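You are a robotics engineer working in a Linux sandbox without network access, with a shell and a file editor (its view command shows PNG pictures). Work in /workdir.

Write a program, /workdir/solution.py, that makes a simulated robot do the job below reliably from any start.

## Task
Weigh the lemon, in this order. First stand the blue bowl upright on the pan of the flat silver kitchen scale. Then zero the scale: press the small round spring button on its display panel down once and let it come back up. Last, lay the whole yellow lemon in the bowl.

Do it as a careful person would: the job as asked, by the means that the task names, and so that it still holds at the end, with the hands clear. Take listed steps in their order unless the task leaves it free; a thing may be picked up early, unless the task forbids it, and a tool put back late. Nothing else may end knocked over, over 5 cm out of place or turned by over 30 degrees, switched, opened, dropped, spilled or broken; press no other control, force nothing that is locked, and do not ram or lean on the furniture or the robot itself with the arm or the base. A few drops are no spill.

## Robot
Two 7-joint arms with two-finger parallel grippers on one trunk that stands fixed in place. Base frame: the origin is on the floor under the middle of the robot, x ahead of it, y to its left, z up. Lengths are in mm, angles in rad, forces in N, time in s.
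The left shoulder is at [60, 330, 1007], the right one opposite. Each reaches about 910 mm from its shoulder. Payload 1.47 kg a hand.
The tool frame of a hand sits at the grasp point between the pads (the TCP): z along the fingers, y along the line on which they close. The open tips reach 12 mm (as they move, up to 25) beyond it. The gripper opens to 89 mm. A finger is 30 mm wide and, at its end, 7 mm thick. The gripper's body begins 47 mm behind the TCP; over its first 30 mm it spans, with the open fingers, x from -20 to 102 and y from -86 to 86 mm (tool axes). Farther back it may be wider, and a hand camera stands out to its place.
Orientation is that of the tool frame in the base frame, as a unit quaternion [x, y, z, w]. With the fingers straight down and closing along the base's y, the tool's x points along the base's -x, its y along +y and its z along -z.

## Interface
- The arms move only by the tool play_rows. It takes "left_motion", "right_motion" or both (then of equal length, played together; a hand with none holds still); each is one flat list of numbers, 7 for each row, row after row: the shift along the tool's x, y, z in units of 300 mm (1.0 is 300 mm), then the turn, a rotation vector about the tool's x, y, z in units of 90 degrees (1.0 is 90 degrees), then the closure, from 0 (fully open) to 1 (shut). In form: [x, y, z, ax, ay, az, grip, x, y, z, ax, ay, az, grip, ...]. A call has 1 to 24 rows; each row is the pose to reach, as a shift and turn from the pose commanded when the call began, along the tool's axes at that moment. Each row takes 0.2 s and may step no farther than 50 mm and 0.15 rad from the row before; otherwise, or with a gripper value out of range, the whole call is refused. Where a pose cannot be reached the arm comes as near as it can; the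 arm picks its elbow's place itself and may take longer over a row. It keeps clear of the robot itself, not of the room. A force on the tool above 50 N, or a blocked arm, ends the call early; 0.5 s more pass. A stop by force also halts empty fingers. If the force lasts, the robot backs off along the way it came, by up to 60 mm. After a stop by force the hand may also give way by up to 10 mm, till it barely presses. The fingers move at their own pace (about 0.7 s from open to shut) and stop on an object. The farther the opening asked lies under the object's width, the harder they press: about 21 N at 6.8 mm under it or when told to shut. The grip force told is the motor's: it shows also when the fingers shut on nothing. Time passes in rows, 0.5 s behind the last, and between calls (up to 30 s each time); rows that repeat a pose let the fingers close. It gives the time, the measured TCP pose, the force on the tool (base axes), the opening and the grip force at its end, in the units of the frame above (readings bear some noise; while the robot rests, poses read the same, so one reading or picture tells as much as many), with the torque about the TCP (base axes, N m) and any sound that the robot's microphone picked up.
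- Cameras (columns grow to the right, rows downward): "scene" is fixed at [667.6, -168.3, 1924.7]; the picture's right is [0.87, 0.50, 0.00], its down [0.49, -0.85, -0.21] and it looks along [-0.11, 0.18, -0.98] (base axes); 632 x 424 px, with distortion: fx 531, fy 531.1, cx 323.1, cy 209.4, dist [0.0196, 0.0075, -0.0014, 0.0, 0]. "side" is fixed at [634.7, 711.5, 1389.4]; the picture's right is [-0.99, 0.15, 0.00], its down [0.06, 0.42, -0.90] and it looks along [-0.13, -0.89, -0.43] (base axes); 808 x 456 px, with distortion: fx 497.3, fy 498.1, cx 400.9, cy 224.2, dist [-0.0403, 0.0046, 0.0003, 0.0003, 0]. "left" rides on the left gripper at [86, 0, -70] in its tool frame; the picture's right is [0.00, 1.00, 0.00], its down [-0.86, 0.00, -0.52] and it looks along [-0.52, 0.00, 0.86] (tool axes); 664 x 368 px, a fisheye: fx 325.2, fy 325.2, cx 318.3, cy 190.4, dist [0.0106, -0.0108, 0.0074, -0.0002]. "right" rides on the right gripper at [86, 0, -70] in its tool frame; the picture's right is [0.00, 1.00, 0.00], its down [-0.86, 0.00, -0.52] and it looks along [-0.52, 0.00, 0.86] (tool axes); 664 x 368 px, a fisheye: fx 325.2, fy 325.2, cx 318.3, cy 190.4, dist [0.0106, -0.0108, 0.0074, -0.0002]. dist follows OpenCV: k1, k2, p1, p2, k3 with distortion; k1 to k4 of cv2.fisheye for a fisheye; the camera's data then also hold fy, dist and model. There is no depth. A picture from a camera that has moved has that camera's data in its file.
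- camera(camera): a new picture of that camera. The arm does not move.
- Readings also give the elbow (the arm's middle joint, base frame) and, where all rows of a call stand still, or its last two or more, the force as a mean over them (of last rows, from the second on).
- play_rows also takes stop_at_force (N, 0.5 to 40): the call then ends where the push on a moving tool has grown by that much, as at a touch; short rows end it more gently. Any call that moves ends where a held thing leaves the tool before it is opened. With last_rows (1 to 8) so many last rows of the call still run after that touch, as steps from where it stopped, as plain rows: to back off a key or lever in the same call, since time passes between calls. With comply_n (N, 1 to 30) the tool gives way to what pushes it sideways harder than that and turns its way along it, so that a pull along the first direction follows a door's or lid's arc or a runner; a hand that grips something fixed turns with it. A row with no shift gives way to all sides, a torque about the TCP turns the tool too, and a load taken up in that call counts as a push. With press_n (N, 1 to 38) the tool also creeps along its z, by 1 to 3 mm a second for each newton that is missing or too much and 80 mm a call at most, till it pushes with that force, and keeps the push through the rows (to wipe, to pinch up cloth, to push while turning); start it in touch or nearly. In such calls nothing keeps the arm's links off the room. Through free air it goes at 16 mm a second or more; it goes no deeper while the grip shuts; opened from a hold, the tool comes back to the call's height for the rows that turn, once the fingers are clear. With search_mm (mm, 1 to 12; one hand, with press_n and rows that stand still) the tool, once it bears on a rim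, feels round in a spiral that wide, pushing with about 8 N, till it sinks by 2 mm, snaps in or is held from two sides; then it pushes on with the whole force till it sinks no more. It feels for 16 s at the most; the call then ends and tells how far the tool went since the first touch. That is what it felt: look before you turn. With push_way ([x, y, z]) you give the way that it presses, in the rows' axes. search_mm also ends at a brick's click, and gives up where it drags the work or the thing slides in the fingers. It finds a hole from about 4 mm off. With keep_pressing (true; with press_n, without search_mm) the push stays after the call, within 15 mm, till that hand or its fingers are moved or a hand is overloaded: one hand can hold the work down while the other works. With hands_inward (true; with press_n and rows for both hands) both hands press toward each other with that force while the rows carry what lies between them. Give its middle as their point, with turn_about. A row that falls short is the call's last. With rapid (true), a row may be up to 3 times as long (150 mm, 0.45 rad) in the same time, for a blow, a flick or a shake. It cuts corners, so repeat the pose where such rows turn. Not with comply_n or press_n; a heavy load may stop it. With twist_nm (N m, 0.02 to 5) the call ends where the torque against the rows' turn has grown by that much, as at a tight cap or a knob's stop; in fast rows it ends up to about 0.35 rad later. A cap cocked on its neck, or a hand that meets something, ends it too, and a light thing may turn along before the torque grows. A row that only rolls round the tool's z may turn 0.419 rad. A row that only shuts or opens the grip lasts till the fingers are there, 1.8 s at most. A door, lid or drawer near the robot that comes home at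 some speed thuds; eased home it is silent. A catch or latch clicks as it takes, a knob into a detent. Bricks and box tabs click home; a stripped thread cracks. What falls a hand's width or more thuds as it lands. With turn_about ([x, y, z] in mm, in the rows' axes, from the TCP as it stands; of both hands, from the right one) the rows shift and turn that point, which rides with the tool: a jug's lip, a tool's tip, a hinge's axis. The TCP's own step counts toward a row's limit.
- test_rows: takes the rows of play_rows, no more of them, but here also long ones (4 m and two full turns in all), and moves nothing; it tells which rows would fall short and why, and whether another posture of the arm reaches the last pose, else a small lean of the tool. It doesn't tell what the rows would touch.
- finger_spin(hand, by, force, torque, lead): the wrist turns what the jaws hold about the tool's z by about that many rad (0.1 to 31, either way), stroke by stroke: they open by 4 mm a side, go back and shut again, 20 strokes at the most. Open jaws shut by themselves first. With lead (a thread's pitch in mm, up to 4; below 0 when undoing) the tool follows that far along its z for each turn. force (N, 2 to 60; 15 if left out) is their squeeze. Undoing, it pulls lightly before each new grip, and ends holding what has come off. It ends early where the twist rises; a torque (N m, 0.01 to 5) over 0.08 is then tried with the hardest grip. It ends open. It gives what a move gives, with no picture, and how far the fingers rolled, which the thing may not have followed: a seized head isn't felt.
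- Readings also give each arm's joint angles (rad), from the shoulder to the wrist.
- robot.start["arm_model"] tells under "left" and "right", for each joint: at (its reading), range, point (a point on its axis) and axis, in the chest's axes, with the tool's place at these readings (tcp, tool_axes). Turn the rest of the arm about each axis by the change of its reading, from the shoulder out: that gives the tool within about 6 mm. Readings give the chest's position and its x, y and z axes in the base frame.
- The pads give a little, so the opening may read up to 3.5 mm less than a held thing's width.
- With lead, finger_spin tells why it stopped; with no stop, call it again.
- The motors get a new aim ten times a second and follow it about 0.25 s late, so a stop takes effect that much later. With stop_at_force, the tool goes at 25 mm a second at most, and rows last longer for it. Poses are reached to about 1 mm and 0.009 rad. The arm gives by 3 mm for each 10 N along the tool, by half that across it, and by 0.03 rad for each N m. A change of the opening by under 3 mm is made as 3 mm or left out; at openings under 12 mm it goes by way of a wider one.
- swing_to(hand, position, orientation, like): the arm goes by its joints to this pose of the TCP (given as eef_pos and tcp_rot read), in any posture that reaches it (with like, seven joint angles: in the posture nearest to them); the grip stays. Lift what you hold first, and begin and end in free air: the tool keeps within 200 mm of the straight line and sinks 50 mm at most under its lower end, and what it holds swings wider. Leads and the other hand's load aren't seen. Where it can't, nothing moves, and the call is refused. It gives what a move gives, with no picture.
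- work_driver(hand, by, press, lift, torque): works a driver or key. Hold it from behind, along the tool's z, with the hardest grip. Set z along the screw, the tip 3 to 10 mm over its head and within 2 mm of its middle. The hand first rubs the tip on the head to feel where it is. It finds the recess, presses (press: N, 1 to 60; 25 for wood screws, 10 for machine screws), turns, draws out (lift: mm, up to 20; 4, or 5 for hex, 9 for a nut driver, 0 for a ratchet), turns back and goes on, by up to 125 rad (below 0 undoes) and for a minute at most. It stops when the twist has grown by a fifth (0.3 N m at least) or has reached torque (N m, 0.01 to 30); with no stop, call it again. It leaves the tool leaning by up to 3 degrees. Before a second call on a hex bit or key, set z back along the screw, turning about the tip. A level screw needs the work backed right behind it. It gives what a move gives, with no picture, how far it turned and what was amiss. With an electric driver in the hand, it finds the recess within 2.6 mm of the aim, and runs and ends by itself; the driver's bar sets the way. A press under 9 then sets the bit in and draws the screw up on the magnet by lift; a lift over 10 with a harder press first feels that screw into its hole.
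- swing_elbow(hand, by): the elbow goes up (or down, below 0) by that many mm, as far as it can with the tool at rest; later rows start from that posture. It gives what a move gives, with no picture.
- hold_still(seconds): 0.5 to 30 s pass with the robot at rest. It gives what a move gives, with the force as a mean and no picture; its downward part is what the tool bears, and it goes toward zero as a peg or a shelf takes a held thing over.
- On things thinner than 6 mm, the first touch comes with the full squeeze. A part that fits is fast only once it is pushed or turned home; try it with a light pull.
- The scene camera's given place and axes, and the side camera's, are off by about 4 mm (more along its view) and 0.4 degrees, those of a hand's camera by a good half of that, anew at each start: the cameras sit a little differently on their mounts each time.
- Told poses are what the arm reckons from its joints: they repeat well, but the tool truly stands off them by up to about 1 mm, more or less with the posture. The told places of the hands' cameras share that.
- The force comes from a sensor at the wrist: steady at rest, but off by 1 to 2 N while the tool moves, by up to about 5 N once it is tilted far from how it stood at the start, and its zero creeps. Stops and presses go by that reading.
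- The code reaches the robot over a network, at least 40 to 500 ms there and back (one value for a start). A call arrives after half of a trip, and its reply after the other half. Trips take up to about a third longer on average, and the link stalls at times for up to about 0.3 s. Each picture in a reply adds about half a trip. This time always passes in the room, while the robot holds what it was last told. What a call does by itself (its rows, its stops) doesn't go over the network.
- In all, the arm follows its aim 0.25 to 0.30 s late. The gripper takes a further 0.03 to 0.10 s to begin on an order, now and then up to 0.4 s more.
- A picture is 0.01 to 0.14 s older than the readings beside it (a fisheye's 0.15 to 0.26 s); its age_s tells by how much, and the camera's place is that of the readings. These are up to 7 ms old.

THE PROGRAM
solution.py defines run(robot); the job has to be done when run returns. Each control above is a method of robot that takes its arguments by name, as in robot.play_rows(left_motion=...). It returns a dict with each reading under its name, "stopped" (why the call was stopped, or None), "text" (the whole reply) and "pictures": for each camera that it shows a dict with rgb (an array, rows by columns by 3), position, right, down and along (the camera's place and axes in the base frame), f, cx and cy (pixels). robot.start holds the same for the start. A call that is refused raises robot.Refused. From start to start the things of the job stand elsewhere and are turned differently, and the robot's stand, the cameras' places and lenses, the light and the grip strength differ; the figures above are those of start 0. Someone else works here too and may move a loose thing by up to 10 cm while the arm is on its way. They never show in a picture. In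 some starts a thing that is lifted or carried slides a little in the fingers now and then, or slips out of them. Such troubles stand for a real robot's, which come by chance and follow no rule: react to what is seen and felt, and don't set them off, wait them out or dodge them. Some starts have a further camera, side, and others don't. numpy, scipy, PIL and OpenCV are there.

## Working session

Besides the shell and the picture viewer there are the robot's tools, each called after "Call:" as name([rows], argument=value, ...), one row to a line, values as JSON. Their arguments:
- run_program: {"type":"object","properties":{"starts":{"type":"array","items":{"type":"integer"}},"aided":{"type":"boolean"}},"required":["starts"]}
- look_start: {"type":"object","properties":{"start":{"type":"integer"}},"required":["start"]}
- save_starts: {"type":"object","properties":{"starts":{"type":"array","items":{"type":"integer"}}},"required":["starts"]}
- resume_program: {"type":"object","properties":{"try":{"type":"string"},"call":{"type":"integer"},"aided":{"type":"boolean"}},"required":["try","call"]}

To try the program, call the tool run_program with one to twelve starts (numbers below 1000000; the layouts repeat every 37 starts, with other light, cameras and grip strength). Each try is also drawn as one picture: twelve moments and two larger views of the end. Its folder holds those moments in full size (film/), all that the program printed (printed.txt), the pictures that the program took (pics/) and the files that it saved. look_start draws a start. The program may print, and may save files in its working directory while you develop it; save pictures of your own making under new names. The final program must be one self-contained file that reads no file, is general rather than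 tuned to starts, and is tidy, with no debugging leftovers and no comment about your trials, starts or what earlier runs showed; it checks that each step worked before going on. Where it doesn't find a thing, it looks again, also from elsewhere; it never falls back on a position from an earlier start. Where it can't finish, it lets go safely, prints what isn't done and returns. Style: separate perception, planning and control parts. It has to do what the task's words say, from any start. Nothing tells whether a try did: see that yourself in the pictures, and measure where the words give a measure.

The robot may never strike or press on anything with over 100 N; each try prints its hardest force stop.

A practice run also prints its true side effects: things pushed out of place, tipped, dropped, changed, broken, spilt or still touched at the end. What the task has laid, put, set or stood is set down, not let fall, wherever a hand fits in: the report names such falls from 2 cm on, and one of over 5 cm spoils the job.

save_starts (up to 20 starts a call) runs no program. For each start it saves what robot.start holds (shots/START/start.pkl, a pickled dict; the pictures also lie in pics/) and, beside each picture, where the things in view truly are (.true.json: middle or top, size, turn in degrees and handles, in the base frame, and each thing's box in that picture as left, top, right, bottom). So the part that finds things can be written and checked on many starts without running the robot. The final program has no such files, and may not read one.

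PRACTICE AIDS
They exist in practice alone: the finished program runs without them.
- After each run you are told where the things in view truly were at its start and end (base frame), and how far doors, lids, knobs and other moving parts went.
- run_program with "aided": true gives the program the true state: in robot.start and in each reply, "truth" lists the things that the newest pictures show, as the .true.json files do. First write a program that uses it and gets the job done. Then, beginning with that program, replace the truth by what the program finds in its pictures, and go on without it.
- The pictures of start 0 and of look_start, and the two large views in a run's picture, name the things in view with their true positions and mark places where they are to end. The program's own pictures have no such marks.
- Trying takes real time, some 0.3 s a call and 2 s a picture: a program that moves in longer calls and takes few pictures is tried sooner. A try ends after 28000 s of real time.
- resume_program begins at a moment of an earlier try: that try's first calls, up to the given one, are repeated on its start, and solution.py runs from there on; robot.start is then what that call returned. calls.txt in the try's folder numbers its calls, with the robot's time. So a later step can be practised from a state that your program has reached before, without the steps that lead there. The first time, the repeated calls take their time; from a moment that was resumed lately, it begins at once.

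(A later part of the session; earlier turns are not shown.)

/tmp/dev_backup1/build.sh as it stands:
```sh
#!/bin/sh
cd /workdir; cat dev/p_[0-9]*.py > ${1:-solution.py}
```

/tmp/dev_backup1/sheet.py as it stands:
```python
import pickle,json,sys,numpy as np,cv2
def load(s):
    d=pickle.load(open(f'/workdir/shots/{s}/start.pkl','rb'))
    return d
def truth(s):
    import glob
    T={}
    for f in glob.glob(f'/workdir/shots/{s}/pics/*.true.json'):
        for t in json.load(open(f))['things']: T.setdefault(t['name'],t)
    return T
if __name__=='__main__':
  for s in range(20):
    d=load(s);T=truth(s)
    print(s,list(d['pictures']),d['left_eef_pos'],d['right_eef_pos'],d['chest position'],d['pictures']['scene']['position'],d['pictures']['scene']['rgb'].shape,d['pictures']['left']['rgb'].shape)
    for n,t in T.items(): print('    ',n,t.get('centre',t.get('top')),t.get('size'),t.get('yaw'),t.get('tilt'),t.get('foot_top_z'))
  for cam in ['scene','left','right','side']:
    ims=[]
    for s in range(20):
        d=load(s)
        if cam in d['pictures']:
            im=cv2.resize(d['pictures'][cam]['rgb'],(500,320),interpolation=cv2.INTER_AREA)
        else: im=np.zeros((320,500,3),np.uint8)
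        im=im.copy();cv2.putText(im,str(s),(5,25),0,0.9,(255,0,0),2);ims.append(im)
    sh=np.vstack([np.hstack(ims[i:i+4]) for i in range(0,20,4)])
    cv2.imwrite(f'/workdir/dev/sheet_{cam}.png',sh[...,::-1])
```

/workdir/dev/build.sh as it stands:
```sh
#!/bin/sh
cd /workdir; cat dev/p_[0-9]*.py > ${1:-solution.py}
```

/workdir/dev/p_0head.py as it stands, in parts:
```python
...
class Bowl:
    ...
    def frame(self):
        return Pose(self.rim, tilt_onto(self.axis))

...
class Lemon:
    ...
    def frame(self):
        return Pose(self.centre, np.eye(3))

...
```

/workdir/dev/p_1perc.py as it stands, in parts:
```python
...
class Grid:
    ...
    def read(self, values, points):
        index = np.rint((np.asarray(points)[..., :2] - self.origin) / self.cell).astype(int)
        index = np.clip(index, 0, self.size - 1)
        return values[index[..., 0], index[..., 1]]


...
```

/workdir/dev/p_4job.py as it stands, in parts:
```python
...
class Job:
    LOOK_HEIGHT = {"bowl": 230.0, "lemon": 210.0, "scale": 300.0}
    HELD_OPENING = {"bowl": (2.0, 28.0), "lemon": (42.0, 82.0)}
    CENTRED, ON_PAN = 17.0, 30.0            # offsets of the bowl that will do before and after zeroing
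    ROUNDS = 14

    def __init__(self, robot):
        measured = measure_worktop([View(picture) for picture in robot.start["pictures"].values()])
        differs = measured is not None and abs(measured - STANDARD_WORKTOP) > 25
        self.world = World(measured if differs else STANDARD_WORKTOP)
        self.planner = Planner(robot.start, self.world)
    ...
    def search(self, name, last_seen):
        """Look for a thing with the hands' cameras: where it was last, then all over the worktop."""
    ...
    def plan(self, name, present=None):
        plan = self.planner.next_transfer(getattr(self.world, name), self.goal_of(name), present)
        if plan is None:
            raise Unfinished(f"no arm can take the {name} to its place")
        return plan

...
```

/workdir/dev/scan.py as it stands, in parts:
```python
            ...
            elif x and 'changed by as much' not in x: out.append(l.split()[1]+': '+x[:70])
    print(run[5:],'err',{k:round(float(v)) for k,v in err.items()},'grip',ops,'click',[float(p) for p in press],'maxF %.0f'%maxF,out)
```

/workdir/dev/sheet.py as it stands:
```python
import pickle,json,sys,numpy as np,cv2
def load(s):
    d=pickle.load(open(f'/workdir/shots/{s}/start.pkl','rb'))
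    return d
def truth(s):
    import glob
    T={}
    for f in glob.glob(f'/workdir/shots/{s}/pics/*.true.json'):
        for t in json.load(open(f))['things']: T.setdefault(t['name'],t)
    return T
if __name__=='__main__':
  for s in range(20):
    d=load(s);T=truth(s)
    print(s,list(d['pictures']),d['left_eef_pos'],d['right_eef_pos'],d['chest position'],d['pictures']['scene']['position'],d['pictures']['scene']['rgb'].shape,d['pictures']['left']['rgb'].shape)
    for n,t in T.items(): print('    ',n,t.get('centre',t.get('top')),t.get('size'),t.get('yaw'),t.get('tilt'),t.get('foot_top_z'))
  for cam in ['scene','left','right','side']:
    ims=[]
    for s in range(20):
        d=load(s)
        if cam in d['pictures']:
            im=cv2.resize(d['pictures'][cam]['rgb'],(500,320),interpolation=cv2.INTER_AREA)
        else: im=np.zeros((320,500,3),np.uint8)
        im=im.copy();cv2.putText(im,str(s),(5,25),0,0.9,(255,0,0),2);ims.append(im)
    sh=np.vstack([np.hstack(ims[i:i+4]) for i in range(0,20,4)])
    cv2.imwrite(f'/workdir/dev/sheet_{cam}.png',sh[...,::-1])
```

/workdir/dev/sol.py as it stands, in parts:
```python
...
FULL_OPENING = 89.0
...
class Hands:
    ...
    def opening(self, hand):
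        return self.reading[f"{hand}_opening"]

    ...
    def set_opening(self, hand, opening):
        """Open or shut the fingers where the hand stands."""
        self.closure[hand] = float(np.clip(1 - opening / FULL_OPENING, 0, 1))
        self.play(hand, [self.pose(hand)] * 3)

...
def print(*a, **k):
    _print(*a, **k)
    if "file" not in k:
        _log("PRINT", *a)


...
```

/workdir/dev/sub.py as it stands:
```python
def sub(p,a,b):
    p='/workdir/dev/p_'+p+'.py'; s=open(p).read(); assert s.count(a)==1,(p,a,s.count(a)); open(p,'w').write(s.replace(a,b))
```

Call:
run_program(starts=[82,83,84,86,87,91], aided=true)

```text
start 82: the program ran to its end; ended at 320 s after 198 calls; force stops 0; side effects: none; picture: runs/011_start82/film.png
truly, at the start (base frame, mm): cereal bowl middle [608.0, -315.0, 949.0], turned -148.0 degrees; kitchen scale pan top [658.0, 97.0, 933.0], turned -90.0 degrees; kitchen scale tare button middle [554.0, 42.0, 934.0], slid to -0.0 (shut 0.0, open 2.0); lemon middle [526.0, -159.0, 941.0], turned -122.0 degrees; kitchen scale middle [640.0, 97.0, 924.0], turned -90.0 degrees
truly, at the end (base frame, mm): cereal bowl middle [658.0, 95.0, 967.0], turned -110.0 degrees; kitchen scale pan top [658.0, 97.0, 933.0], turned -90.0 degrees; kitchen scale tare button middle [554.0, 42.0, 934.0], slid to -0.0 (shut 0.0, open 2.0); lemon middle [652.0, 94.0, 967.0], turned -128.0 degrees
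truly, parts that move: kitchen scale tare button slides from 0 (shut) to 2 (open) mm: -0 at the start, -0 to 2 on the way, -0 at the end; dial turns from 0 (shut) to 355 (open) degrees: 0 at the start, 0 to 0 on the way, 0 at the end; baking drawer slides from 0 (shut) to 400 (open) mm: 0 at the start, 0 to 0 on the way, 0 at the end; pantry drawer slides from 0 (shut) to 400 (open) mm: 0 at the start, 0 to 0 on the way, 0 at the end
The bowl has been moved off the pan; putting the lemon aside.
Done: the bowl stands on the zeroed scale with the lemon in it.

start 83: the program ran to its end; ended at 298 s after 192 calls; force stops 0; side effects: lemon broken; picture: runs/011_start83/film.png
truly, at the start (base frame, mm): cereal bowl middle [815.0, -88.0, 949.0], turned 154.0 degrees; kitchen scale pan top [657.0, 163.0, 933.0], turned -90.0 degrees; kitchen scale tare button middle [553.0, 108.0, 934.0], slid to -0.0 (shut 0.0, open 2.0); lemon middle [564.0, -193.0, 941.0], turned 121.0 degrees; kitchen scale middle [639.0, 163.0, 924.0], turned -90.0 degrees
truly, at the end (base frame, mm): cereal bowl middle [663.0, 165.0, 967.0], turned 169.0 degrees; kitchen scale pan top [657.0, 163.0, 933.0], turned -90.0 degrees; kitchen scale tare button middle [553.0, 108.0, 934.0], slid to -0.0 (shut 0.0, open 2.0); lemon middle [663.0, 166.0, 967.0], turned 128.0 degrees
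truly, parts that move: kitchen scale tare button slides from 0 (shut) to 2 (open) mm: -0 at the start, -0 to 2 on the way, -0 at the end; baking drawer slides from 0 (shut) to 400 (open) mm: 0 at the start, 0 to 0 on the way, 0 at the end; dial turns from 0 (shut) to 355 (open) degrees: 0 at the start, 0 to 0 on the way, 0 at the end
The bowl has been moved off the pan; putting the lemon aside.
Done: the bowl stands on the zeroed scale with the lemon in it.

start 84: the program ran to its end; ended at 308 s after 202 calls; force stops 0; side effects: none; picture: runs/011_start84/film.png
truly, at the start (base frame, mm): cereal bowl middle [873.0, -39.0, 949.0], turned -112.0 degrees; kitchen scale pan top [775.0, 214.0, 933.0], turned -90.0 degrees; kitchen scale tare button middle [671.0, 159.0, 934.0], slid to -0.0 (shut 0.0, open 2.0); lemon middle [593.0, -110.0, 941.0], turned -89.0 degrees
truly, at the end (base frame, mm): cereal bowl middle [777.0, 215.0, 967.0], turned -89.0 degrees; kitchen scale pan top [775.0, 214.0, 933.0], turned -90.0 degrees; kitchen scale tare button middle [671.0, 159.0, 934.0], slid to -0.0 (shut 0.0, open 2.0); lemon middle [777.0, 214.0, 967.0], turned -116.0 degrees
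truly, parts that move: kitchen scale tare button slides from 0 (shut) to 2 (open) mm: -0 at the start, -0 to 2 on the way, -0 at the end; dial turns from 0 (shut) to 355 (open) degrees: 0 at the start, 0 to 0 on the way, 0 at the end; baking drawer slides from 0 (shut) to 400 (open) mm: 0 at the start, 0 to 0 on the way, 0 at the end; pantry drawer slides from 0 (shut) to 400 (open) mm: 0 at the start, 0 to 0 on the way, 0 at the end
The button was not where it had been seen; looking again.
The bowl has been moved off the pan; putting the lemon aside.
Done: the bowl stands on the zeroed scale with the lemon in it.

start 86: the program ran to its end; ended at 247 s after 159 calls; force stops 0; side effects: none; picture: runs/011_start86/film.png
truly, at the start (base frame, mm): cereal bowl middle [623.0, -269.0, 949.0], turned 153.0 degrees; kitchen scale pan top [714.0, 105.0, 933.0], turned -90.0 degrees; kitchen scale tare button middle [610.0, 50.0, 934.0], slid to -0.0 (shut 0.0, open 2.0); lemon middle [802.0, -122.0, 941.0], turned 92.0 degrees; kitchen scale middle [696.0, 105.0, 924.0], turned -90.0 degrees
truly, at the end (base frame, mm): cereal bowl middle [716.0, 108.0, 967.0], turned 164.0 degrees; kitchen scale pan top [714.0, 105.0, 933.0], turned -90.0 degrees; kitchen scale tare button middle [610.0, 50.0, 934.0], slid to -0.0 (shut 0.0, open 2.0); lemon middle [718.0, 113.0, 967.0], turned 145.0 degrees
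truly, parts that move: kitchen scale tare button slides from 0 (shut) to 2 (open) mm: -0 at the start, -0 to 2 on the way, -0 at the end; baking drawer slides from 0 (shut) to 400 (open) mm: 0 at the start, 0 to 0 on the way, 0 at the end; dial turns from 0 (shut) to 355 (open) degrees: 0 at the start, 0 to 0 on the way, 0 at the end; pantry drawer slides from 0 (shut) to 400 (open) mm: 0 at the start, 0 to 0 on the way, 0 at the end
The bowl has been moved off the pan; putting the lemon aside.
Done: the bowl stands on the zeroed scale with the lemon in it.

start 87: the program ran to its end; ended at 382 s after 198 calls; force stops 0; side effects: none; picture: runs/011_start87/film.png
truly, at the start (base frame, mm): cereal bowl middle [697.0, 445.0, 949.0], turned 68.0 degrees; kitchen scale pan top [447.0, 472.0, 933.0], turned -45.0 degrees; kitchen scale tare button middle [412.0, 359.0, 934.0], slid to -0.0 (shut 0.0, open 2.0); lemon middle [650.0, 186.0, 941.0], turned 28.0 degrees; kitchen scale middle [434.0, 459.0, 924.0], turned -45.0 degrees
truly, at the end (base frame, mm): cereal bowl middle [451.0, 468.0, 967.0], turned 68.0 degrees; kitchen scale pan top [447.0, 472.0, 933.0], turned -45.0 degrees; kitchen scale tare button middle [412.0, 359.0, 934.0], slid to -0.0 (shut 0.0, open 2.0); lemon middle [450.0, 469.0, 967.0], turned 85.0 degrees; kitchen scale middle [434.0, 459.0, 924.0], turned -45.0 degrees
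truly, parts that move: kitchen scale tare button slides from 0 (shut) to 2 (open) mm: -0 at the start, -0 to 2 on the way, -0 at the end; dial turns from 0 (shut) to 355 (open) degrees: 0 at the start, 0 to 0 on the way, 0 at the end; baking drawer slides from 0 (shut) to 400 (open) mm: 0 at the start, 0 to 0 on the way, 0 at the end; pantry drawer slides from 0 (shut) to 400 (open) mm: 0 at the start, 0 to 0 on the way, 0 at the end
The bowl has been moved off the pan; putting the lemon aside.
Done: the bowl stands on the zeroed scale with the lemon in it.

start 91: the program ran to its end; ended at 336 s after 208 calls; force stops 0; side effects: none; picture: runs/011_start91/film.png
truly, at the start (base frame, mm): cereal bowl middle [667.0, 506.0, 949.0], turned 149.0 degrees; kitchen scale pan top [397.0, 519.0, 933.0], turned -45.0 degrees; kitchen scale tare button middle [362.0, 406.0, 934.0], slid to -0.0 (shut 0.0, open 2.0); lemon middle [526.0, 277.0, 941.0], turned 133.0 degrees; kitchen scale middle [384.0, 506.0, 924.0], turned -45.0 degrees; baking drawer middle [426.0, 546.0, 764.0], slid to 0.0 (shut 0.0, open 400.0)
truly, at the end (base frame, mm): cereal bowl middle [393.0, 521.0, 967.0], turned -166.0 degrees; kitchen scale pan top [397.0, 519.0, 933.0], turned -45.0 degrees; kitchen scale tare button middle [362.0, 406.0, 934.0], slid to -0.0 (shut 0.0, open 2.0); lemon middle [395.0, 523.0, 967.0], turned 148.0 degrees; kitchen scale middle [384.0, 506.0, 924.0], turned -45.0 degrees
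truly, parts that move: kitchen scale tare button slides from 0 (shut) to 2 (open) mm: -0 at the start, -0 to 2 on the way, -0 at the end; baking drawer slides from 0 (shut) to 400 (open) mm: 0 at the start, 0 to 0 on the way, 0 at the end; dial turns from 0 (shut) to 355 (open) degrees: 0 at the start, 0 to 0 on the way, 0 at the end; pantry drawer slides from 0 (shut) to 400 (open) mm: 0 at the start, 0 to 0 on the way, 0 at the end
The bowl has been moved off the pan; putting the lemon aside.
Done: the bowl stands on the zeroed scale with the lemon in it.
```

```bash
cd /workdir; grep -A200 "FAKE lemon" runs/011_start83/trace.txt | grep -v "detect scale\|swing" | sed 's/pan\[[^]]*\]tNone//' | cut -c1-150 | awk 'NR<26 || /PRINT|plan|deliv/ || /o[3-7][0-9]\./' | head -90; ls runs/011_start83; grep -n "grasp_force\|grip" runs/011_start83/calls.txt | head
```

```text
  # FAKE lemon
  . 80 126.0 play_ l [532.9, -163.1, 1150.0] F[-0.2, -0.3, 0.2] o88.8
  . 82 129.3 play_ l [565.3, -107.9, 1055.3] F[0.0, -0.6, 0.2] o88.8
  . 83 130.5 play_ l [565.2, -108.0, 1055.7] F[0.0, -0.5, 0.2] o88.8
  c 85 left bowl[716.0, 159.0, 967.0]t0  lemon[564.0, -193.0, 941.0]t51
  # detect lemon [ 563.7 -188.8  945. ] False
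  . 86 133.1 play_ l [566.5, -108.9, 1055.7] F[0.1, -0.5, 0.3] o88.8
  . 87 134.7 play_ l [535.9, -82.5, 1150.1] F[0.0, -0.4, 0.2] o88.8
  . 89 138.0 play_ l [538.0, -161.7, 1050.6] F[-0.1, -0.6, 0.7] o88.8
  c 91 left bowl[716.0, 159.0, 967.0]t0  lemon[564.0, -193.0, 941.0]t51
  # detect lemon [ 563.2 -191.6  945. ] False
  . 92 141.7 play_ l [537.3, -161.6, 1149.7] F[-0.1, -0.5, 0.0] o88.8
  . 94 145.4 play_ l [538.8, -176.1, 1055.8] F[0.4, -0.2, 0.3] o88.8
  . 95 146.7 play_ l [538.4, -176.0, 1055.7] F[0.0, -0.4, 0.1] o88.8
  c 97 left bowl[716.0, 159.0, 967.0]t0  lemon[564.0, -193.0, 941.0]t51
  # detect lemon [ 561.9 -191.7  945. ] False
  . 98 149.6 play_ l [549.1, -183.6, 1002.0] F[0.1, -0.6, 0.2] o88.8
  c 100 left bowl[716.0, 159.0, 967.0]t0  lemon[564.0, -193.0, 941.0]t51
  # detect lemon [ 563.1 -191.8  945. ] False
  . 101 154.3 play_ l [562.3, -191.7, 947.7] F[0.0, -0.3, 0.4] o88.8
  . 102 156.0 play_ l [562.0, -191.8, 949.2] F[-0.2, 0.2, 2.9] o53.7
  # plan left 3.66 [715.8 160.6 944. ]
  . 103 157.7 play_ l [561.8, -191.1, 972.6] F[0.2, -0.3, -1.1] o53.2
  # delivery 1.94
  . 104 162.4 play_ l [714.7, 159.6, 1058.1] F[0.3, -0.2, -1.1] o53.2
PRINT The bowl has been moved off the pan; putting the lemon aside.
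  # delivery 0.01
  . 107 167.3 play_ l [598.3, -11.5, 974.8] F[0.2, 0.0, -1.1] o52.1
  . 108 168.7 play_ l [598.7, -11.9, 968.9] F[0.1, -0.3, -0.9] o51.6
  . 110 173.2 play_ l [598.3, -12.0, 950.2] F[0.2, -0.5, 0.1] o51.6 stopped in row 14 (left hand): the force on the tool changed by as much as was ask
  . 111 174.2 play_ l [598.3, -12.0, 950.1] F[-0.2, -0.2, 2.0] o51.6
  . 113 176.8 play_ l [598.4, -12.1, 948.1] F[0.3, -0.1, 0.1] o63.7
  . 114 179.1 play_ l [584.8, -2.8, 1027.6] F[0.2, -0.3, 0.0] o63.7
  . 115 180.9 play_ l [567.9, 7.9, 1148.8] F[-0.1, -0.5, 0.1] o63.7
  . 120 189.6 play_ l [578.2, 168.0, 1128.8] F[0.2, -0.5, 0.3] o63.7
  . 133 207.0 play_ l [632.9, 90.7, 1095.6] F[0.2, -0.4, 0.0] o44.0
  . 136 210.3 play_ l [648.2, 104.4, 1044.8] F[0.2, -0.5, 0.1] o44.0
  . 139 215.6 play_ l [662.3, 116.4, 992.4] F[0.2, -0.4, 0.2] o44.0
  # plan left -0.38 [658.8 164.7 933. ]
  # delivery 0.02
  . 154 238.6 play_ l [606.6, 118.3, 990.3] F[0.3, -0.5, -0.1] o44.0
  . 155 240.9 play_ l [586.1, 99.8, 1064.2] F[0.2, -0.5, -0.2] o44.0
  . 156 242.6 play_ l [586.2, 100.8, 1149.7] F[0.4, -0.7, -0.2] o44.0
  . 158 245.6 play_ l [582.8, 166.3, 1128.5] F[0.1, -0.6, 0.4] o44.0
  . 174 267.7 play_ l [608.7, -12.0, 949.7] F[0.1, -0.4, 2.4] o52.4
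  # plan left 2.34 [663.1 167.3 944. ]
  . 175 269.3 play_ l [608.7, -11.4, 973.8] F[0.2, -0.5, -1.4] o52.4
  # delivery 1.75
  . 176 272.5 play_ l [662.8, 167.0, 1055.3] F[0.5, -0.5, -1.4] o52.4
  . 179 277.4 play_ l [660.4, 165.2, 998.9] F[0.4, -0.5, -1.3] o52.4
  . 181 282.2 play_ l [661.1, 165.5, 975.7] F[0.5, -0.4, 0.1] o52.4 stopped in row 15 (left hand): the force on the tool changed by as much as was ask
  . 182 283.2 play_ l [661.1, 165.5, 975.7] F[-0.1, -0.2, 2.0] o52.4
  . 184 285.8 play_ l [660.4, 165.3, 973.9] F[0.5, -0.5, -0.1] o64.0
  . 185 288.0 play_ l [644.0, 160.8, 1053.0] F[0.1, -0.4, -0.5] o64.0
  . 186 289.7 play_ l [624.8, 166.9, 1149.4] F[0.5, -0.4, -0.4] o64.0
  . 188 292.6 play_ l [583.0, 166.5, 1128.6] F[0.2, -0.6, -0.1] o64.0
PRINT Done: the bowl stands on the zeroed scale with the lemon in it.
calls.txt
film
film.png
pics
printed.txt
solution.py
trace.txt
```

View /workdir/runs/011_start83/film.png

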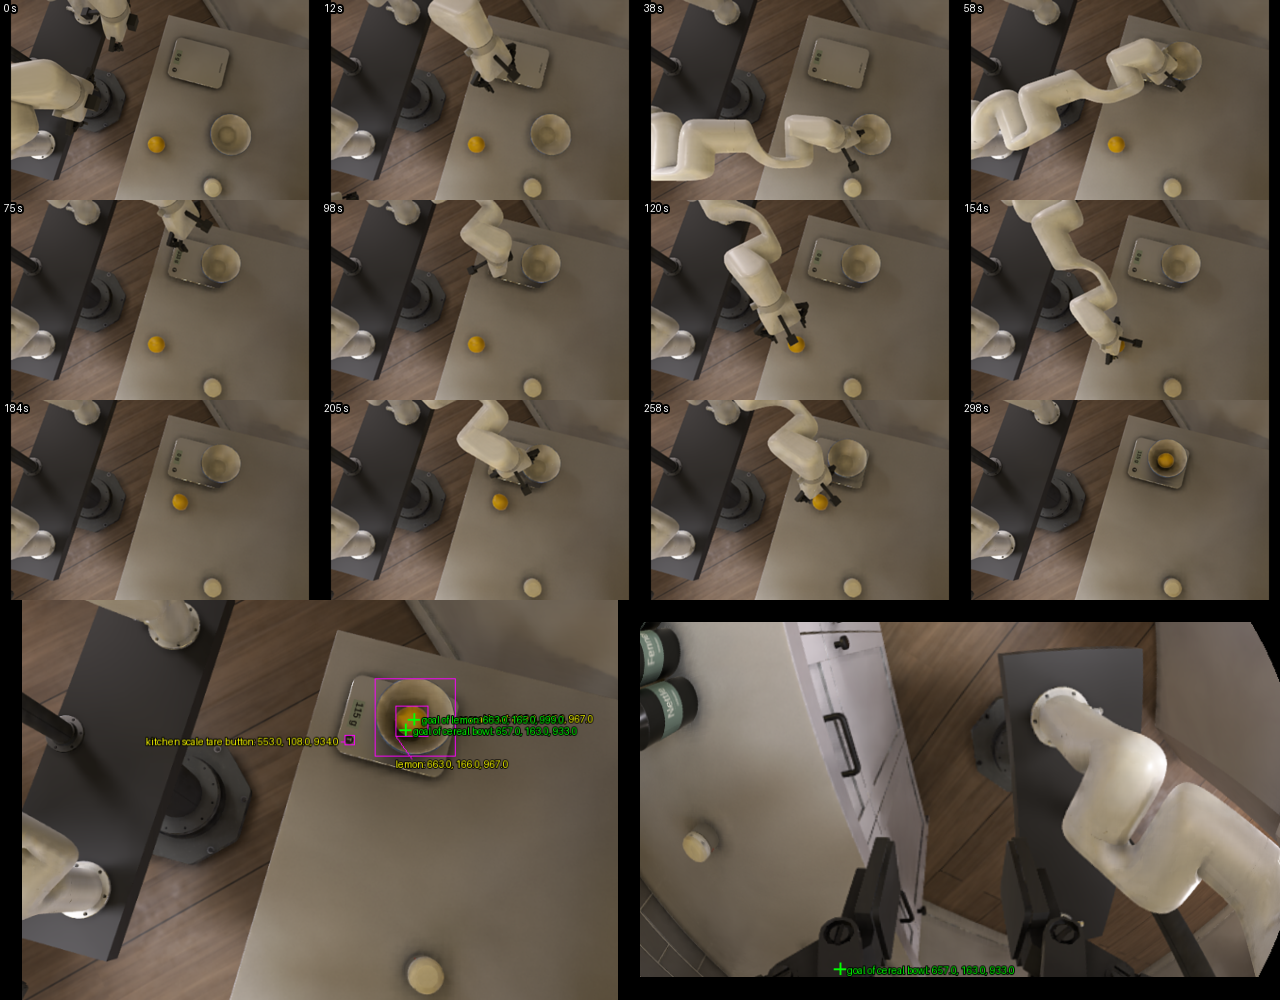

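```bash
cd /workdir && sed -n '100,118p' runs/011_start83/calls.txt | cut -c1-200; cat > solution.py <<'EOF'
def run(robot):
    r = robot.start
    print({k: v for k, v in r.items() if k in ("t", "left_opening", "left_grasp_force", "left_eef_pos", "stopped")})
    print(r.get("text", "")[-300:])
EOF
grep -h "plan" -B1 runs/00[5-9]*/trace.txt runs/01*/trace.txt | grep -o " o[4-7][0-9]\.[0-9]" | sort | uniq -c | tr '\n' ' '
```

```text
100 150.8 s camera
101 154.3 s play_rows
102 156.0 s play_rows
103 157.7 s play_rows
104 162.4 s play_rows
105 163.5 s hold_still
106 163.6 s camera
107 167.3 s play_rows
108 168.7 s play_rows
109 169.8 s hold_still
110 173.2 s play_rows
111 174.2 s play_rows
112 175.4 s hold_still
113 176.8 s play_rows
114 179.1 s play_rows
115 180.9 s play_rows
116 183.6 s swing_to
117 184.7 s hold_still
118 184.8 s camera
      5  o43.5       4  o43.6       7  o43.7       8  o43.9       8  o44.0       3  o44.1       1  o44.2       2  o44.3      11  o44.4       9  o44.5       1  o52.4       1  o53.7       1  o54.5       1  o54.8       2  o55.1       1  o55.4       1  o55.7       1  o56.0       2  o56.1       2  o56.4       1  o56.7       1  o56.8       2  o57.2       1  o57.6       1  o59.7 
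```

Call:
resume_program(try="011_start83", call=102)

```text
start 83: the program ran to its end; ended at 156 s after 0 calls; force stops 0; side effects: lemon is still touched; picture: runs/012_start83/film.png
truly, at the start (base frame, mm): cereal bowl middle [815.0, -88.0, 949.0], turned 154.0 degrees; kitchen scale pan top [657.0, 163.0, 933.0], turned -90.0 degrees; kitchen scale tare button middle [553.0, 108.0, 934.0], slid to -0.0 (shut 0.0, open 2.0); lemon middle [564.0, -193.0, 941.0], turned 121.0 degrees; kitchen scale middle [639.0, 163.0, 924.0], turned -90.0 degrees
truly, at the end (base frame, mm): cereal bowl middle [716.0, 159.0, 967.0], turned 167.0 degrees; kitchen scale pan top [657.0, 163.0, 933.0], turned -90.0 degrees; kitchen scale tare button middle [553.0, 108.0, 934.0], slid to -0.0 (shut 0.0, open 2.0); lemon middle [564.0, -193.0, 941.0], turned 121.0 degrees; dial middle [799.0, -287.0, 963.0], turned to 0.0 degrees (shut 0.0, open 355.0); kitchen timer middle [799.0, -287.0, 932.0], turned -135.0 degrees; pantry drawer middle [687.0, -361.0, 765.0], slid to 0.0 (shut 0.0, open 400.0); baking drawer middle [687.0, 85.0, 764.0], slid to 0.0 (shut 0.0, open 400.0); kitchen scale middle [639.0, 163.0, 924.0], turned -90.0 degrees; nettle tea jar middle [706.0, -550.0, 994.0], turned -82.0 degrees; green jar lid middle [706.0, -550.0, 1075.0], turned -82.0 degrees
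truly, parts that move: kitchen scale tare button slides from 0 (shut) to 2 (open) mm: -0 at the start, -0 to 2 on the way, -0 at the end; baking drawer slides from 0 (shut) to 400 (open) mm: 0 at the start, 0 to 0 on the way, 0 at the end; dial turns from 0 (shut) to 355 (open) degrees: 0 at the start, 0 to 0 on the way, 0 at the end; pantry drawer slides from 0 (shut) to 400 (open) mm: 0 at the start, 0 to 0 on the way, 0 at the end
{'stopped': None, 't': 156.0, 'left_eef_pos': [561.9, -191.7, 949.0], 'left_opening': 53.7, 'left_grasp_force': 23.9}

right_grasp_force: 0.1
right_joint angles: [-0.447, -0.579, 0.005, 1.689, 0.0, 2.03, 1.299]
right_elbow: [-45.0, -279.0, 1281.2]
left joints allow a turn about the tool's z of: [4.189, -2.269]
chest position: [-0.0, 0.0, 1007.0]
chest axes: [[1.0, 0.0, 0.0001], [0.0, 1.0, 0.0], [-0.0001, 0.0, 1.0]]
```

Call:
resume_program(try="011_start83", call=109)

```text
start 83: the program ran to its end; ended at 170 s after 0 calls; force stops 0; side effects: lemon is still touched; picture: runs/013_start83/film.png
truly, at the start (base frame, mm): cereal bowl middle [815.0, -88.0, 949.0], turned 154.0 degrees; kitchen scale pan top [657.0, 163.0, 933.0], turned -90.0 degrees; kitchen scale tare button middle [553.0, 108.0, 934.0], slid to -0.0 (shut 0.0, open 2.0); lemon middle [564.0, -193.0, 941.0], turned 121.0 degrees; kitchen scale middle [639.0, 163.0, 924.0], turned -90.0 degrees
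truly, at the end (base frame, mm): cereal bowl middle [716.0, 159.0, 967.0], turned 167.0 degrees; kitchen scale pan top [657.0, 163.0, 933.0], turned -90.0 degrees; lemon middle [601.0, -14.0, 961.0], turned 78.0 degrees; kitchen scale middle [639.0, 163.0, 924.0], turned -90.0 degrees; baking drawer middle [687.0, 85.0, 764.0], slid to 0.0 (shut 0.0, open 400.0); dial middle [799.0, -287.0, 963.0], turned to 0.0 degrees (shut 0.0, open 355.0); kitchen timer middle [799.0, -287.0, 932.0], turned -135.0 degrees; pantry drawer middle [687.0, -361.0, 765.0], slid to 0.0 (shut 0.0, open 400.0)
truly, parts that move: kitchen scale tare button slides from 0 (shut) to 2 (open) mm: -0 at the start, -0 to -0 on the way, -0 at the end; dial turns from 0 (shut) to 355 (open) degrees: 0 at the start, 0 to 0 on the way, 0 at the end; pantry drawer slides from 0 (shut) to 400 (open) mm: 0 at the start, 0 to 0 on the way, 0 at the end; baking drawer slides from 0 (shut) to 400 (open) mm: 0 at the start, 0 to 0 on the way, 0 at the end
{'stopped': None, 't': 169.8, 'left_eef_pos': [598.5, -11.9, 968.5], 'left_opening': 53.2, 'left_grasp_force': 22.9}
-0.14, -0.35]
right_wrist_torque: [0.01, -0.01, 0.0]
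right_opening: 43.5
right_grasp_force: 0.1
right_joint angles: [-0.447, -0.579, 0.005, 1.689, 0.0, 2.03, 1.299]
right_elbow: [-45.0, -279.0, 1281.2]
chest position: [0.1, 0.0, 1007.0]
chest axes: [[1.0, 0.0, 0.0], [0.0, 1.0, 0.0], [0.0, 0.0, 1.0]]
```

Call:
resume_program(try="011_start83", call=186)

```text
start 83: the program ran to its end; ended at 289 s after 0 calls; force stops 0; side effects: none; picture: runs/014_start83/film.png
truly, at the start (base frame, mm): cereal bowl middle [815.0, -88.0, 949.0], turned 154.0 degrees; kitchen scale pan top [657.0, 163.0, 933.0], turned -90.0 degrees; kitchen scale tare button middle [553.0, 108.0, 934.0], slid to -0.0 (shut 0.0, open 2.0); lemon middle [564.0, -193.0, 941.0], turned 121.0 degrees; kitchen scale middle [639.0, 163.0, 924.0], turned -90.0 degrees
truly, at the end (base frame, mm): cereal bowl middle [663.0, 166.0, 967.0], turned 169.0 degrees; kitchen scale pan top [657.0, 163.0, 933.0], turned -90.0 degrees; kitchen scale tare button middle [553.0, 108.0, 934.0], slid to -0.0 (shut 0.0, open 2.0); lemon middle [658.0, 167.0, 967.0], turned 131.0 degrees; kitchen scale middle [639.0, 163.0, 924.0], turned -90.0 degrees; baking drawer middle [687.0, 85.0, 764.0], slid to 0.0 (shut 0.0, open 400.0)
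truly, parts that move: kitchen scale tare button slides from 0 (shut) to 2 (open) mm: -0 at the start, -0 to -0 on the way, -0 at the end; baking drawer slides from 0 (shut) to 400 (open) mm: 0 at the start, 0 to 0 on the way, 0 at the end; dial turns from 0 (shut) to 355 (open) degrees: 0 at the start, 0 to 0 on the way, 0 at the end; pantry drawer slides from 0 (shut) to 400 (open) mm: 0 at the start, 0 to 0 on the way, 0 at the end
{'stopped': None, 't': 288.8, 'left_eef_pos': [625.1, 166.5, 1150.7], 'left_opening': 64.0, 'left_grasp_force': 0.0}
ng: 43.5
right_grasp_force: 0.0
right_joint angles: [-0.449, -0.578, 0.005, 1.689, 0.0, 2.03, 1.299]
right_elbow: [-44.9, -279.0, 1281.0]
left joints allow a turn about the tool's z of: [3.665, -2.618]
chest position: [0.1, 0.0, 1007.0]
chest axes: [[1.0, 0.0, 0.0], [0.0, 1.0, 0.0], [0.0, 0.0, 1.0]]
```

```bash
cd /workdir && sed -n '/^  \. 158 /,/^  \. 176 /p' runs/011_start83/trace.txt | sed 's/pan\[[^]]*\]tNone//' | cut -c1-130; python - <<'EOF'
import sys; sys.path.insert(0,'dev')
from sheet import *
for s in range(20):
    T=truth(s); print(s,T['lemon'].get('size'),end='; ')
print(T['lemon'])
EOF
cat > solution.py <<'EOF'
def run(robot):
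    def go(grip, n=3):
        r = robot.play_rows(left_motion=[0, 0, 0, 0, 0, 0, grip] * n)
        print(grip, r["t"], r["left_opening"], r["left_grasp_force"], r["left_contact_force"], r["stopped"], [l for l in r["text"].splitlines() if l.startswith("heard")])
    for k in range(8):
        go(1.0)
        go(0.0)
EOF
```

```text
  . 158 245.6 play_ l [582.8, 166.3, 1128.5] F[0.1, -0.6, 0.4] o44.0
  . 159 247.2 play_ l [582.8, 166.3, 1128.5] F[0.1, -0.7, 0.4] o88.8
  c 161 left bowl[663.0, 165.0, 967.0]t0  lemon[609.0, -14.0, 941.0]t51
  # detect scale [658.7 165.1 933. ] False
  # detect bowl [ 663.1  167.3 1001. ] 0.0
  . 162 251.1 swing l [573.0, 9.5, 1150.5] F[0.1, -0.7, 0.1] o88.8
  . 163 252.8 play_ l [573.3, 11.1, 1050.0] F[0.0, -0.8, 0.2] o88.8
  c 165 left bowl[663.0, 165.0, 967.0]t0  lemon[609.0, -14.0, 941.0]t51
  # detect lemon [607.7 -10.7 945. ] False
  . 166 256.8 play_ l [587.2, 2.4, 1057.0] F[0.1, -0.5, -0.3] o88.8
  . 167 258.0 play_ l [587.1, 2.5, 1056.8] F[0.2, -0.6, -0.3] o88.8
  c 169 left bowl[663.0, 165.0, 967.0]t0  lemon[609.0, -14.0, 941.0]t51
  # detect lemon [608.2 -11.3 945. ] False
  . 170 260.9 play_ l [598.5, -5.4, 1002.3] F[0.1, -0.6, 0.0] o88.8
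  c 172 left bowl[663.0, 165.0, 967.0]t0  lemon[609.0, -14.0, 941.0]t51
  # detect lemon [609.2 -12.4 945. ] False
  . 173 265.5 play_ l [608.8, -11.8, 948.8] F[0.1, -0.8, -0.1] o88.8
  . 174 267.7 play_ l [608.7, -12.0, 949.7] F[0.1, -0.4, 2.4] o52.4
  # plan left 2.34 [663.1 167.3 944. ]
  . 175 269.3 play_ l [608.7, -11.4, 973.8] F[0.2, -0.5, -1.4] o52.4
  # delivery 1.75
  . 176 272.5 play_ l [662.8, 167.0, 1055.3] F[0.5, -0.5, -1.4] o52.4
0 [60.0, 78.0, 60.0]; 1 [60.0, 78.0, 60.0]; 2 [60.0, 78.0, 60.0]; 3 [60.0, 78.0, 60.0]; 4 [60.0, 78.0, 60.0]; 5 [60.0, 78.0, 60.0]; 6 [60.0, 78.0, 60.0]; 7 [60.0, 78.0, 60.0]; 8 [60.0, 78.0, 60.0]; 9 [60.0, 78.0, 60.0]; 10 [60.0, 78.0, 60.0]; 11 [60.0, 78.0, 60.0]; 12 [60.0, 78.0, 60.0]; 13 [60.0, 78.0, 60.0]; 14 [60.0, 78.0, 60.0]; 15 [60.0, 78.0, 60.0]; 16 [60.0, 78.0, 60.0]; 17 [60.0, 78.0, 60.0]; 18 [60.0, 78.0, 60.0]; 19 [60.0, 78.0, 60.0]; {'name': 'lemon', 'centre': [557.0, 13.0, 941.0], 'size': [60.0, 78.0, 60.0], 'yaw': -37.0, 'tilt': 51, 'foot_top_z': [884.0, 999.0], 'box': [421, 307, 466, 348]}
```

Call:
resume_program(try="011_start83", call=101)

```text
start 83: the program ran to its end; ended at 181 s after 16 calls; force stops 0; side effects: lemon broken; picture: runs/015_start83/film.png
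truly, at the start (base frame, mm): cereal bowl middle [815.0, -88.0, 949.0], turned 154.0 degrees; kitchen scale pan top [657.0, 163.0, 933.0], turned -90.0 degrees; kitchen scale tare button middle [553.0, 108.0, 934.0], slid to -0.0 (shut 0.0, open 2.0); lemon middle [564.0, -193.0, 941.0], turned 121.0 degrees; kitchen scale middle [639.0, 163.0, 924.0], turned -90.0 degrees
truly, at the end (base frame, mm): cereal bowl middle [716.0, 159.0, 967.0], turned 167.0 degrees; kitchen scale pan top [657.0, 163.0, 933.0], turned -90.0 degrees; kitchen scale tare button middle [553.0, 108.0, 934.0], slid to -0.0 (shut 0.0, open 2.0); lemon middle [565.0, -193.0, 941.0], turned 121.0 degrees; dial middle [799.0, -287.0, 963.0], turned to 0.0 degrees (shut 0.0, open 355.0); kitchen timer middle [799.0, -287.0, 932.0], turned -135.0 degrees; pantry drawer middle [687.0, -361.0, 765.0], slid to 0.0 (shut 0.0, open 400.0); baking drawer middle [687.0, 85.0, 764.0], slid to 0.0 (shut 0.0, open 400.0); kitchen scale middle [639.0, 163.0, 924.0], turned -90.0 degrees; nettle tea jar middle [706.0, -550.0, 994.0], turned -82.0 degrees; green jar lid middle [706.0, -550.0, 1075.0], turned -82.0 degrees
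truly, parts that move: kitchen scale tare button slides from 0 (shut) to 2 (open) mm: -0 at the start, -0 to 2 on the way, -0 at the end; baking drawer slides from 0 (shut) to 400 (open) mm: 0 at the start, 0 to 0 on the way, 0 at the end; dial turns from 0 (shut) to 355 (open) degrees: 0 at the start, 0 to 0 on the way, 0 at the end; pantry drawer slides from 0 (shut) to 400 (open) mm: 0 at the start, 0 to 0 on the way, 0 at the end
1.0 156.0 53.7 23.8 [-0.3, 0.2, 2.8] None []
0.0 157.6 88.8 0.1 [0.2, -0.3, 0.1] None []
1.0 159.3 52.1 25.0 [-0.1, 0.1, 2.3] None []
0.0 161.0 88.8 0.1 [0.2, -0.3, 0.2] None []
1.0 162.6 51.3 26.1 [-0.1, 0.1, 2.4] None []
0.0 164.4 88.8 0.0 [0.1, -0.4, 0.2] None []
1.0 166.0 50.8 26.0 [0.0, -0.2, 2.3] None []
0.0 167.7 88.8 0.0 [0.1, -0.4, 0.1] None []
1.0 169.3 50.8 26.8 [-0.1, 0.0, 2.1] None []
0.0 171.0 88.8 0.1 [0.1, -0.4, -0.1] None []
1.0 172.6 50.5 26.8 [0.2, -0.5, 0.1] None []
0.0 174.3 88.8 0.1 [0.1, -0.4, -0.1] None []
1.0 175.9 50.5 27.4 [0.1, -0.4, 2.0] None []
0.0 177.6 88.8 0.1 [0.1, -0.4, 0.0] None []
1.0 179.2 50.5 27.2 [0.0, -0.4, 2.6] None []
0.0 180.9 88.8 0.1 [0.1, -0.5, 0.1] None []
```

```bash
cd /workdir; cat > solution.py <<'EOF'
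def run(robot):
    def go(mm, n=3):
        r = robot.play_rows(left_motion=[0, 0, 0, 0, 0, 0, 1 - mm / 89] * n)
        print(mm, r["t"], r["left_opening"], r["left_grasp_force"], r["left_contact_force"], r["stopped"])
    for k in range(2):
        for mm in (66, 63, 60, 57, 54, 51):
            go(mm)
        go(89)
EOF
```

```text
(no output)
```

Call:
resume_program(try="011_start83", call=101)

```text
start 83: the program ran to its end; ended at 174 s after 14 calls; force stops 0; side effects: none; picture: runs/016_start83/film.png
truly, at the start (base frame, mm): cereal bowl middle [815.0, -88.0, 949.0], turned 154.0 degrees; kitchen scale pan top [657.0, 163.0, 933.0], turned -90.0 degrees; kitchen scale tare button middle [553.0, 108.0, 934.0], slid to -0.0 (shut 0.0, open 2.0); lemon middle [564.0, -193.0, 941.0], turned 121.0 degrees; kitchen scale middle [639.0, 163.0, 924.0], turned -90.0 degrees
truly, at the end (base frame, mm): cereal bowl middle [716.0, 159.0, 967.0], turned 167.0 degrees; kitchen scale pan top [657.0, 163.0, 933.0], turned -90.0 degrees; kitchen scale tare button middle [553.0, 108.0, 934.0], slid to -0.0 (shut 0.0, open 2.0); lemon middle [564.0, -193.0, 941.0], turned 121.0 degrees; dial middle [799.0, -287.0, 963.0], turned to 0.0 degrees (shut 0.0, open 355.0); kitchen timer middle [799.0, -287.0, 932.0], turned -135.0 degrees; pantry drawer middle [687.0, -361.0, 765.0], slid to 0.0 (shut 0.0, open 400.0); baking drawer middle [687.0, 85.0, 764.0], slid to 0.0 (shut 0.0, open 400.0); kitchen scale middle [639.0, 163.0, 924.0], turned -90.0 degrees; nettle tea jar middle [706.0, -550.0, 994.0], turned -82.0 degrees; green jar lid middle [706.0, -550.0, 1075.0], turned -82.0 degrees
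truly, parts that move: kitchen scale tare button slides from 0 (shut) to 2 (open) mm: -0 at the start, -0 to -0 on the way, -0 at the end; dial turns from 0 (shut) to 355 (open) degrees: 0 at the start, 0 to 0 on the way, 0 at the end; pantry drawer slides from 0 (shut) to 400 (open) mm: 0 at the start, 0 to 0 on the way, 0 at the end; baking drawer slides from 0 (shut) to 400 (open) mm: 0 at the start, 0 to 0 on the way, 0 at the end
66 156.0 65.9 0.0 [0.1, -0.2, 0.4] None
63 157.2 62.9 0.1 [0.1, -0.1, 0.4] None
60 158.5 59.9 0.1 [0.0, -0.3, 0.5] None
57 159.8 58.1 2.6 [-0.2, -0.3, 1.0] None
54 161.2 56.7 6.7 [-0.2, 0.0, 1.1] None
51 162.7 55.9 13.2 [0.0, -0.2, 1.0] None
89 164.4 88.8 0.0 [0.2, -0.4, 0.2] None
66 166.0 65.9 0.1 [0.2, -0.3, 0.1] None
63 167.3 62.9 0.1 [0.2, -0.3, 0.2] None
60 168.5 59.9 0.1 [0.2, -0.3, 0.2] None
57 169.8 58.1 1.4 [0.2, -0.4, 0.6] None
54 171.0 56.7 7.4 [0.1, -0.2, 2.4] None
51 172.5 55.9 13.4 [0.2, -0.6, 3.0] None
89 174.1 88.8 0.2 [0.2, -0.4, -0.2] None
```

```bash
cd /workdir && cat > solution.py <<'EOF'
def run(robot):
    def go(mm, n=3):
        r = robot.play_rows(left_motion=[0, 0, 0, 0, 0, 0, 1 - mm / 89] * n)
        return f"{mm}: {r['left_opening']} {r['left_grasp_force']}"
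    for low in (51, 49.5, 49.5, 48, 48, 48, 46.5, 46.5, 45, 45):
        print(go(66), go(54), go(low), sep=" | ")
        r = robot.hold_still(seconds=8)
        print("   held", r['left_opening'], r['left_grasp_force'])
    print(go(66), go(54), go(89))
EOF
```

```text
(no output)
```

Call:
resume_program(try="011_start83", call=101)

```text
start 83: the program ran to its end; ended at 291 s after 43 calls; force stops 0; side effects: none; picture: runs/017_start83/film.png
truly, at the start (base frame, mm): cereal bowl middle [815.0, -88.0, 949.0], turned 154.0 degrees; kitchen scale pan top [657.0, 163.0, 933.0], turned -90.0 degrees; kitchen scale tare button middle [553.0, 108.0, 934.0], slid to -0.0 (shut 0.0, open 2.0); lemon middle [564.0, -193.0, 941.0], turned 121.0 degrees; kitchen scale middle [639.0, 163.0, 924.0], turned -90.0 degrees
truly, at the end (base frame, mm): cereal bowl middle [716.0, 159.0, 967.0], turned 167.0 degrees; kitchen scale pan top [657.0, 163.0, 933.0], turned -90.0 degrees; kitchen scale tare button middle [553.0, 108.0, 934.0], slid to -0.0 (shut 0.0, open 2.0); lemon middle [565.0, -193.0, 941.0], turned 121.0 degrees; dial middle [799.0, -287.0, 963.0], turned to 0.0 degrees (shut 0.0, open 355.0); kitchen timer middle [799.0, -287.0, 932.0], turned -135.0 degrees; pantry drawer middle [687.0, -361.0, 765.0], slid to 0.0 (shut 0.0, open 400.0); baking drawer middle [687.0, 85.0, 764.0], slid to 0.0 (shut 0.0, open 400.0); kitchen scale middle [639.0, 163.0, 924.0], turned -90.0 degrees; nettle tea jar middle [706.0, -550.0, 994.0], turned -82.0 degrees; green jar lid middle [706.0, -550.0, 1075.0], turned -82.0 degrees
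truly, parts that move: kitchen scale tare button slides from 0 (shut) to 2 (open) mm: -0 at the start, -0 to -0 on the way, -0 at the end; dial turns from 0 (shut) to 355 (open) degrees: 0 at the start, 0 to 0 on the way, 0 at the end; pantry drawer slides from 0 (shut) to 400 (open) mm: 0 at the start, 0 to 0 on the way, 0 at the end; baking drawer slides from 0 (shut) to 400 (open) mm: 0 at the start, 0 to 0 on the way, 0 at the end
66: 65.9 0.0 | 54: 56.7 6.9 | 51: 55.9 13.1
   held 55.9 13.2
66: 65.9 0.1 | 54: 57.2 7.0 | 49.5: 55.6 16.5
   held 55.6 16.8
66: 65.6 0.0 | 54: 56.7 7.1 | 49.5: 55.6 15.4
   held 55.6 15.2
66: 65.9 0.1 | 54: 56.7 6.9 | 48: 55.1 17.3
   held 55.1 17.9
66: 66.4 0.0 | 54: 56.7 6.4 | 48: 55.1 16.4
   held 55.1 17.2
66: 65.9 0.0 | 54: 56.7 5.1 | 48: 54.8 17.2
   held 54.8 17.7
66: 65.9 0.0 | 54: 56.4 5.4 | 46.5: 54.3 21.3
   held 54.3 21.1
66: 65.6 0.1 | 54: 56.4 5.8 | 46.5: 54.3 21.3
   held 54.3 21.7
66: 66.4 0.0 | 54: 56.4 5.7 | 45: 52.9 23.7
   held 52.9 23.6
66: 65.9 0.2 | 54: 55.1 3.3 | 45: 52.9 21.7
   held 52.9 21.7
66: 65.9 0.0 54: 55.6 3.1 89: 88.8 0.0
```

```bash
cd /workdir; python - <<'EOF'
import sys; sys.path.insert(0,'dev')
from sub import sub
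sub('3ctl','''    def heard(self, sound):''','''    def grip_force(self, hand):
        return self.reading[f"{hand}_grasp_force"]

    def heard(self, sound):''')
sub('3ctl','''    def swing(self, hand, pose):''','''    def squeeze(self, hand, force, narrowest):
        """Close on a soft thing in steps, until the fingers press with about that force or are that narrow."""
        asked = (1 - self.closure[hand]) * FULL_OPENING
        while self.grip_force(hand) < 0.75 * force and asked > narrowest:
            asked -= max(3.0, (force - self.grip_force(hand)) / self.GRIP_STIFFNESS)
            self.set_opening(hand, asked)

    def swing(self, hand, pose):''')
sub('3ctl','''starting and stopping gently

    def __init__''','''starting and stopping gently
    GRIP_STIFFNESS = 2.2                    # N for each mm that the fingers are asked into a firm fruit

    def __init__''')
sub('4job','''    CENTRED, ON_PAN''','''    LEMON_GRIP = 13.0                       # holds it well and leaves no dent
    CENTRED, ON_PAN''')
sub('4job','''                hands.set_opening(plan.hand, 0)
                if self.holds(plan.hand, name):
''','''                self.grip(plan.hand, name)
                if self.holds(plan.hand, name):
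''')
sub('4job','''    def holds(self, hand, name):
        low, high = self.HELD_OPENING[name]
        return low < self.hands.opening(hand) < high
''','''    def grip(self, hand, name):
        if name == "lemon":
            self.hands.squeeze(hand, self.LEMON_GRIP, self.HELD_OPENING[name][0])
        else:
            self.hands.set_opening(hand, 0)

    def holds(self, hand, name):
        low, high = self.HELD_OPENING[name]
        return low < self.hands.opening(hand) < high and self.hands.grip_force(hand) > 3
''')
sub('4job','''            world.lemon = Lemon(frame.position, world.lemon.long_way)
''','''            world.lemon = Lemon(frame.position, world.lemon.long_way)
            self.grip(hand, name)           # follows a lemon that has slid to where it is narrower
''')
sub('9dbg',"""o{o[h+'_opening']}\",""","""o{o[h+'_opening']} g{o[h+'_grasp_force']}\",""")
EOF
sed -i 's/"lemon": (42.0, 82.0)/"lemon": (40.0, 82.0)/' dev/p_4job.py
python - <<'EOF'
p='/workdir/dev/scan.py'; s=open(p).read()
s=s.replace("""x=re.search(r' o-?[\\d.]+(.*)',l).group(1).strip()""","""x=re.search(r' o-?[\\d.]+(?: g-?[\\d.]+)?(.*)',l).group(1).strip()
            g=re.search(r' g(-?[\\d.]+)',l)
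            if g and op>30 and float(g.group(1))>3: G.append(float(g.group(1)))""").replace("maxF=0","maxF=0; G=[]").replace("'maxF %.0f'%maxF,","'maxF %.0f'%maxF,'lemonN',G[-1:],max(G or [0]),")
open(p,'w').write(s)
EOF
sh dev/build.sh; python -c "import solution"
```

```text
(no output)
```

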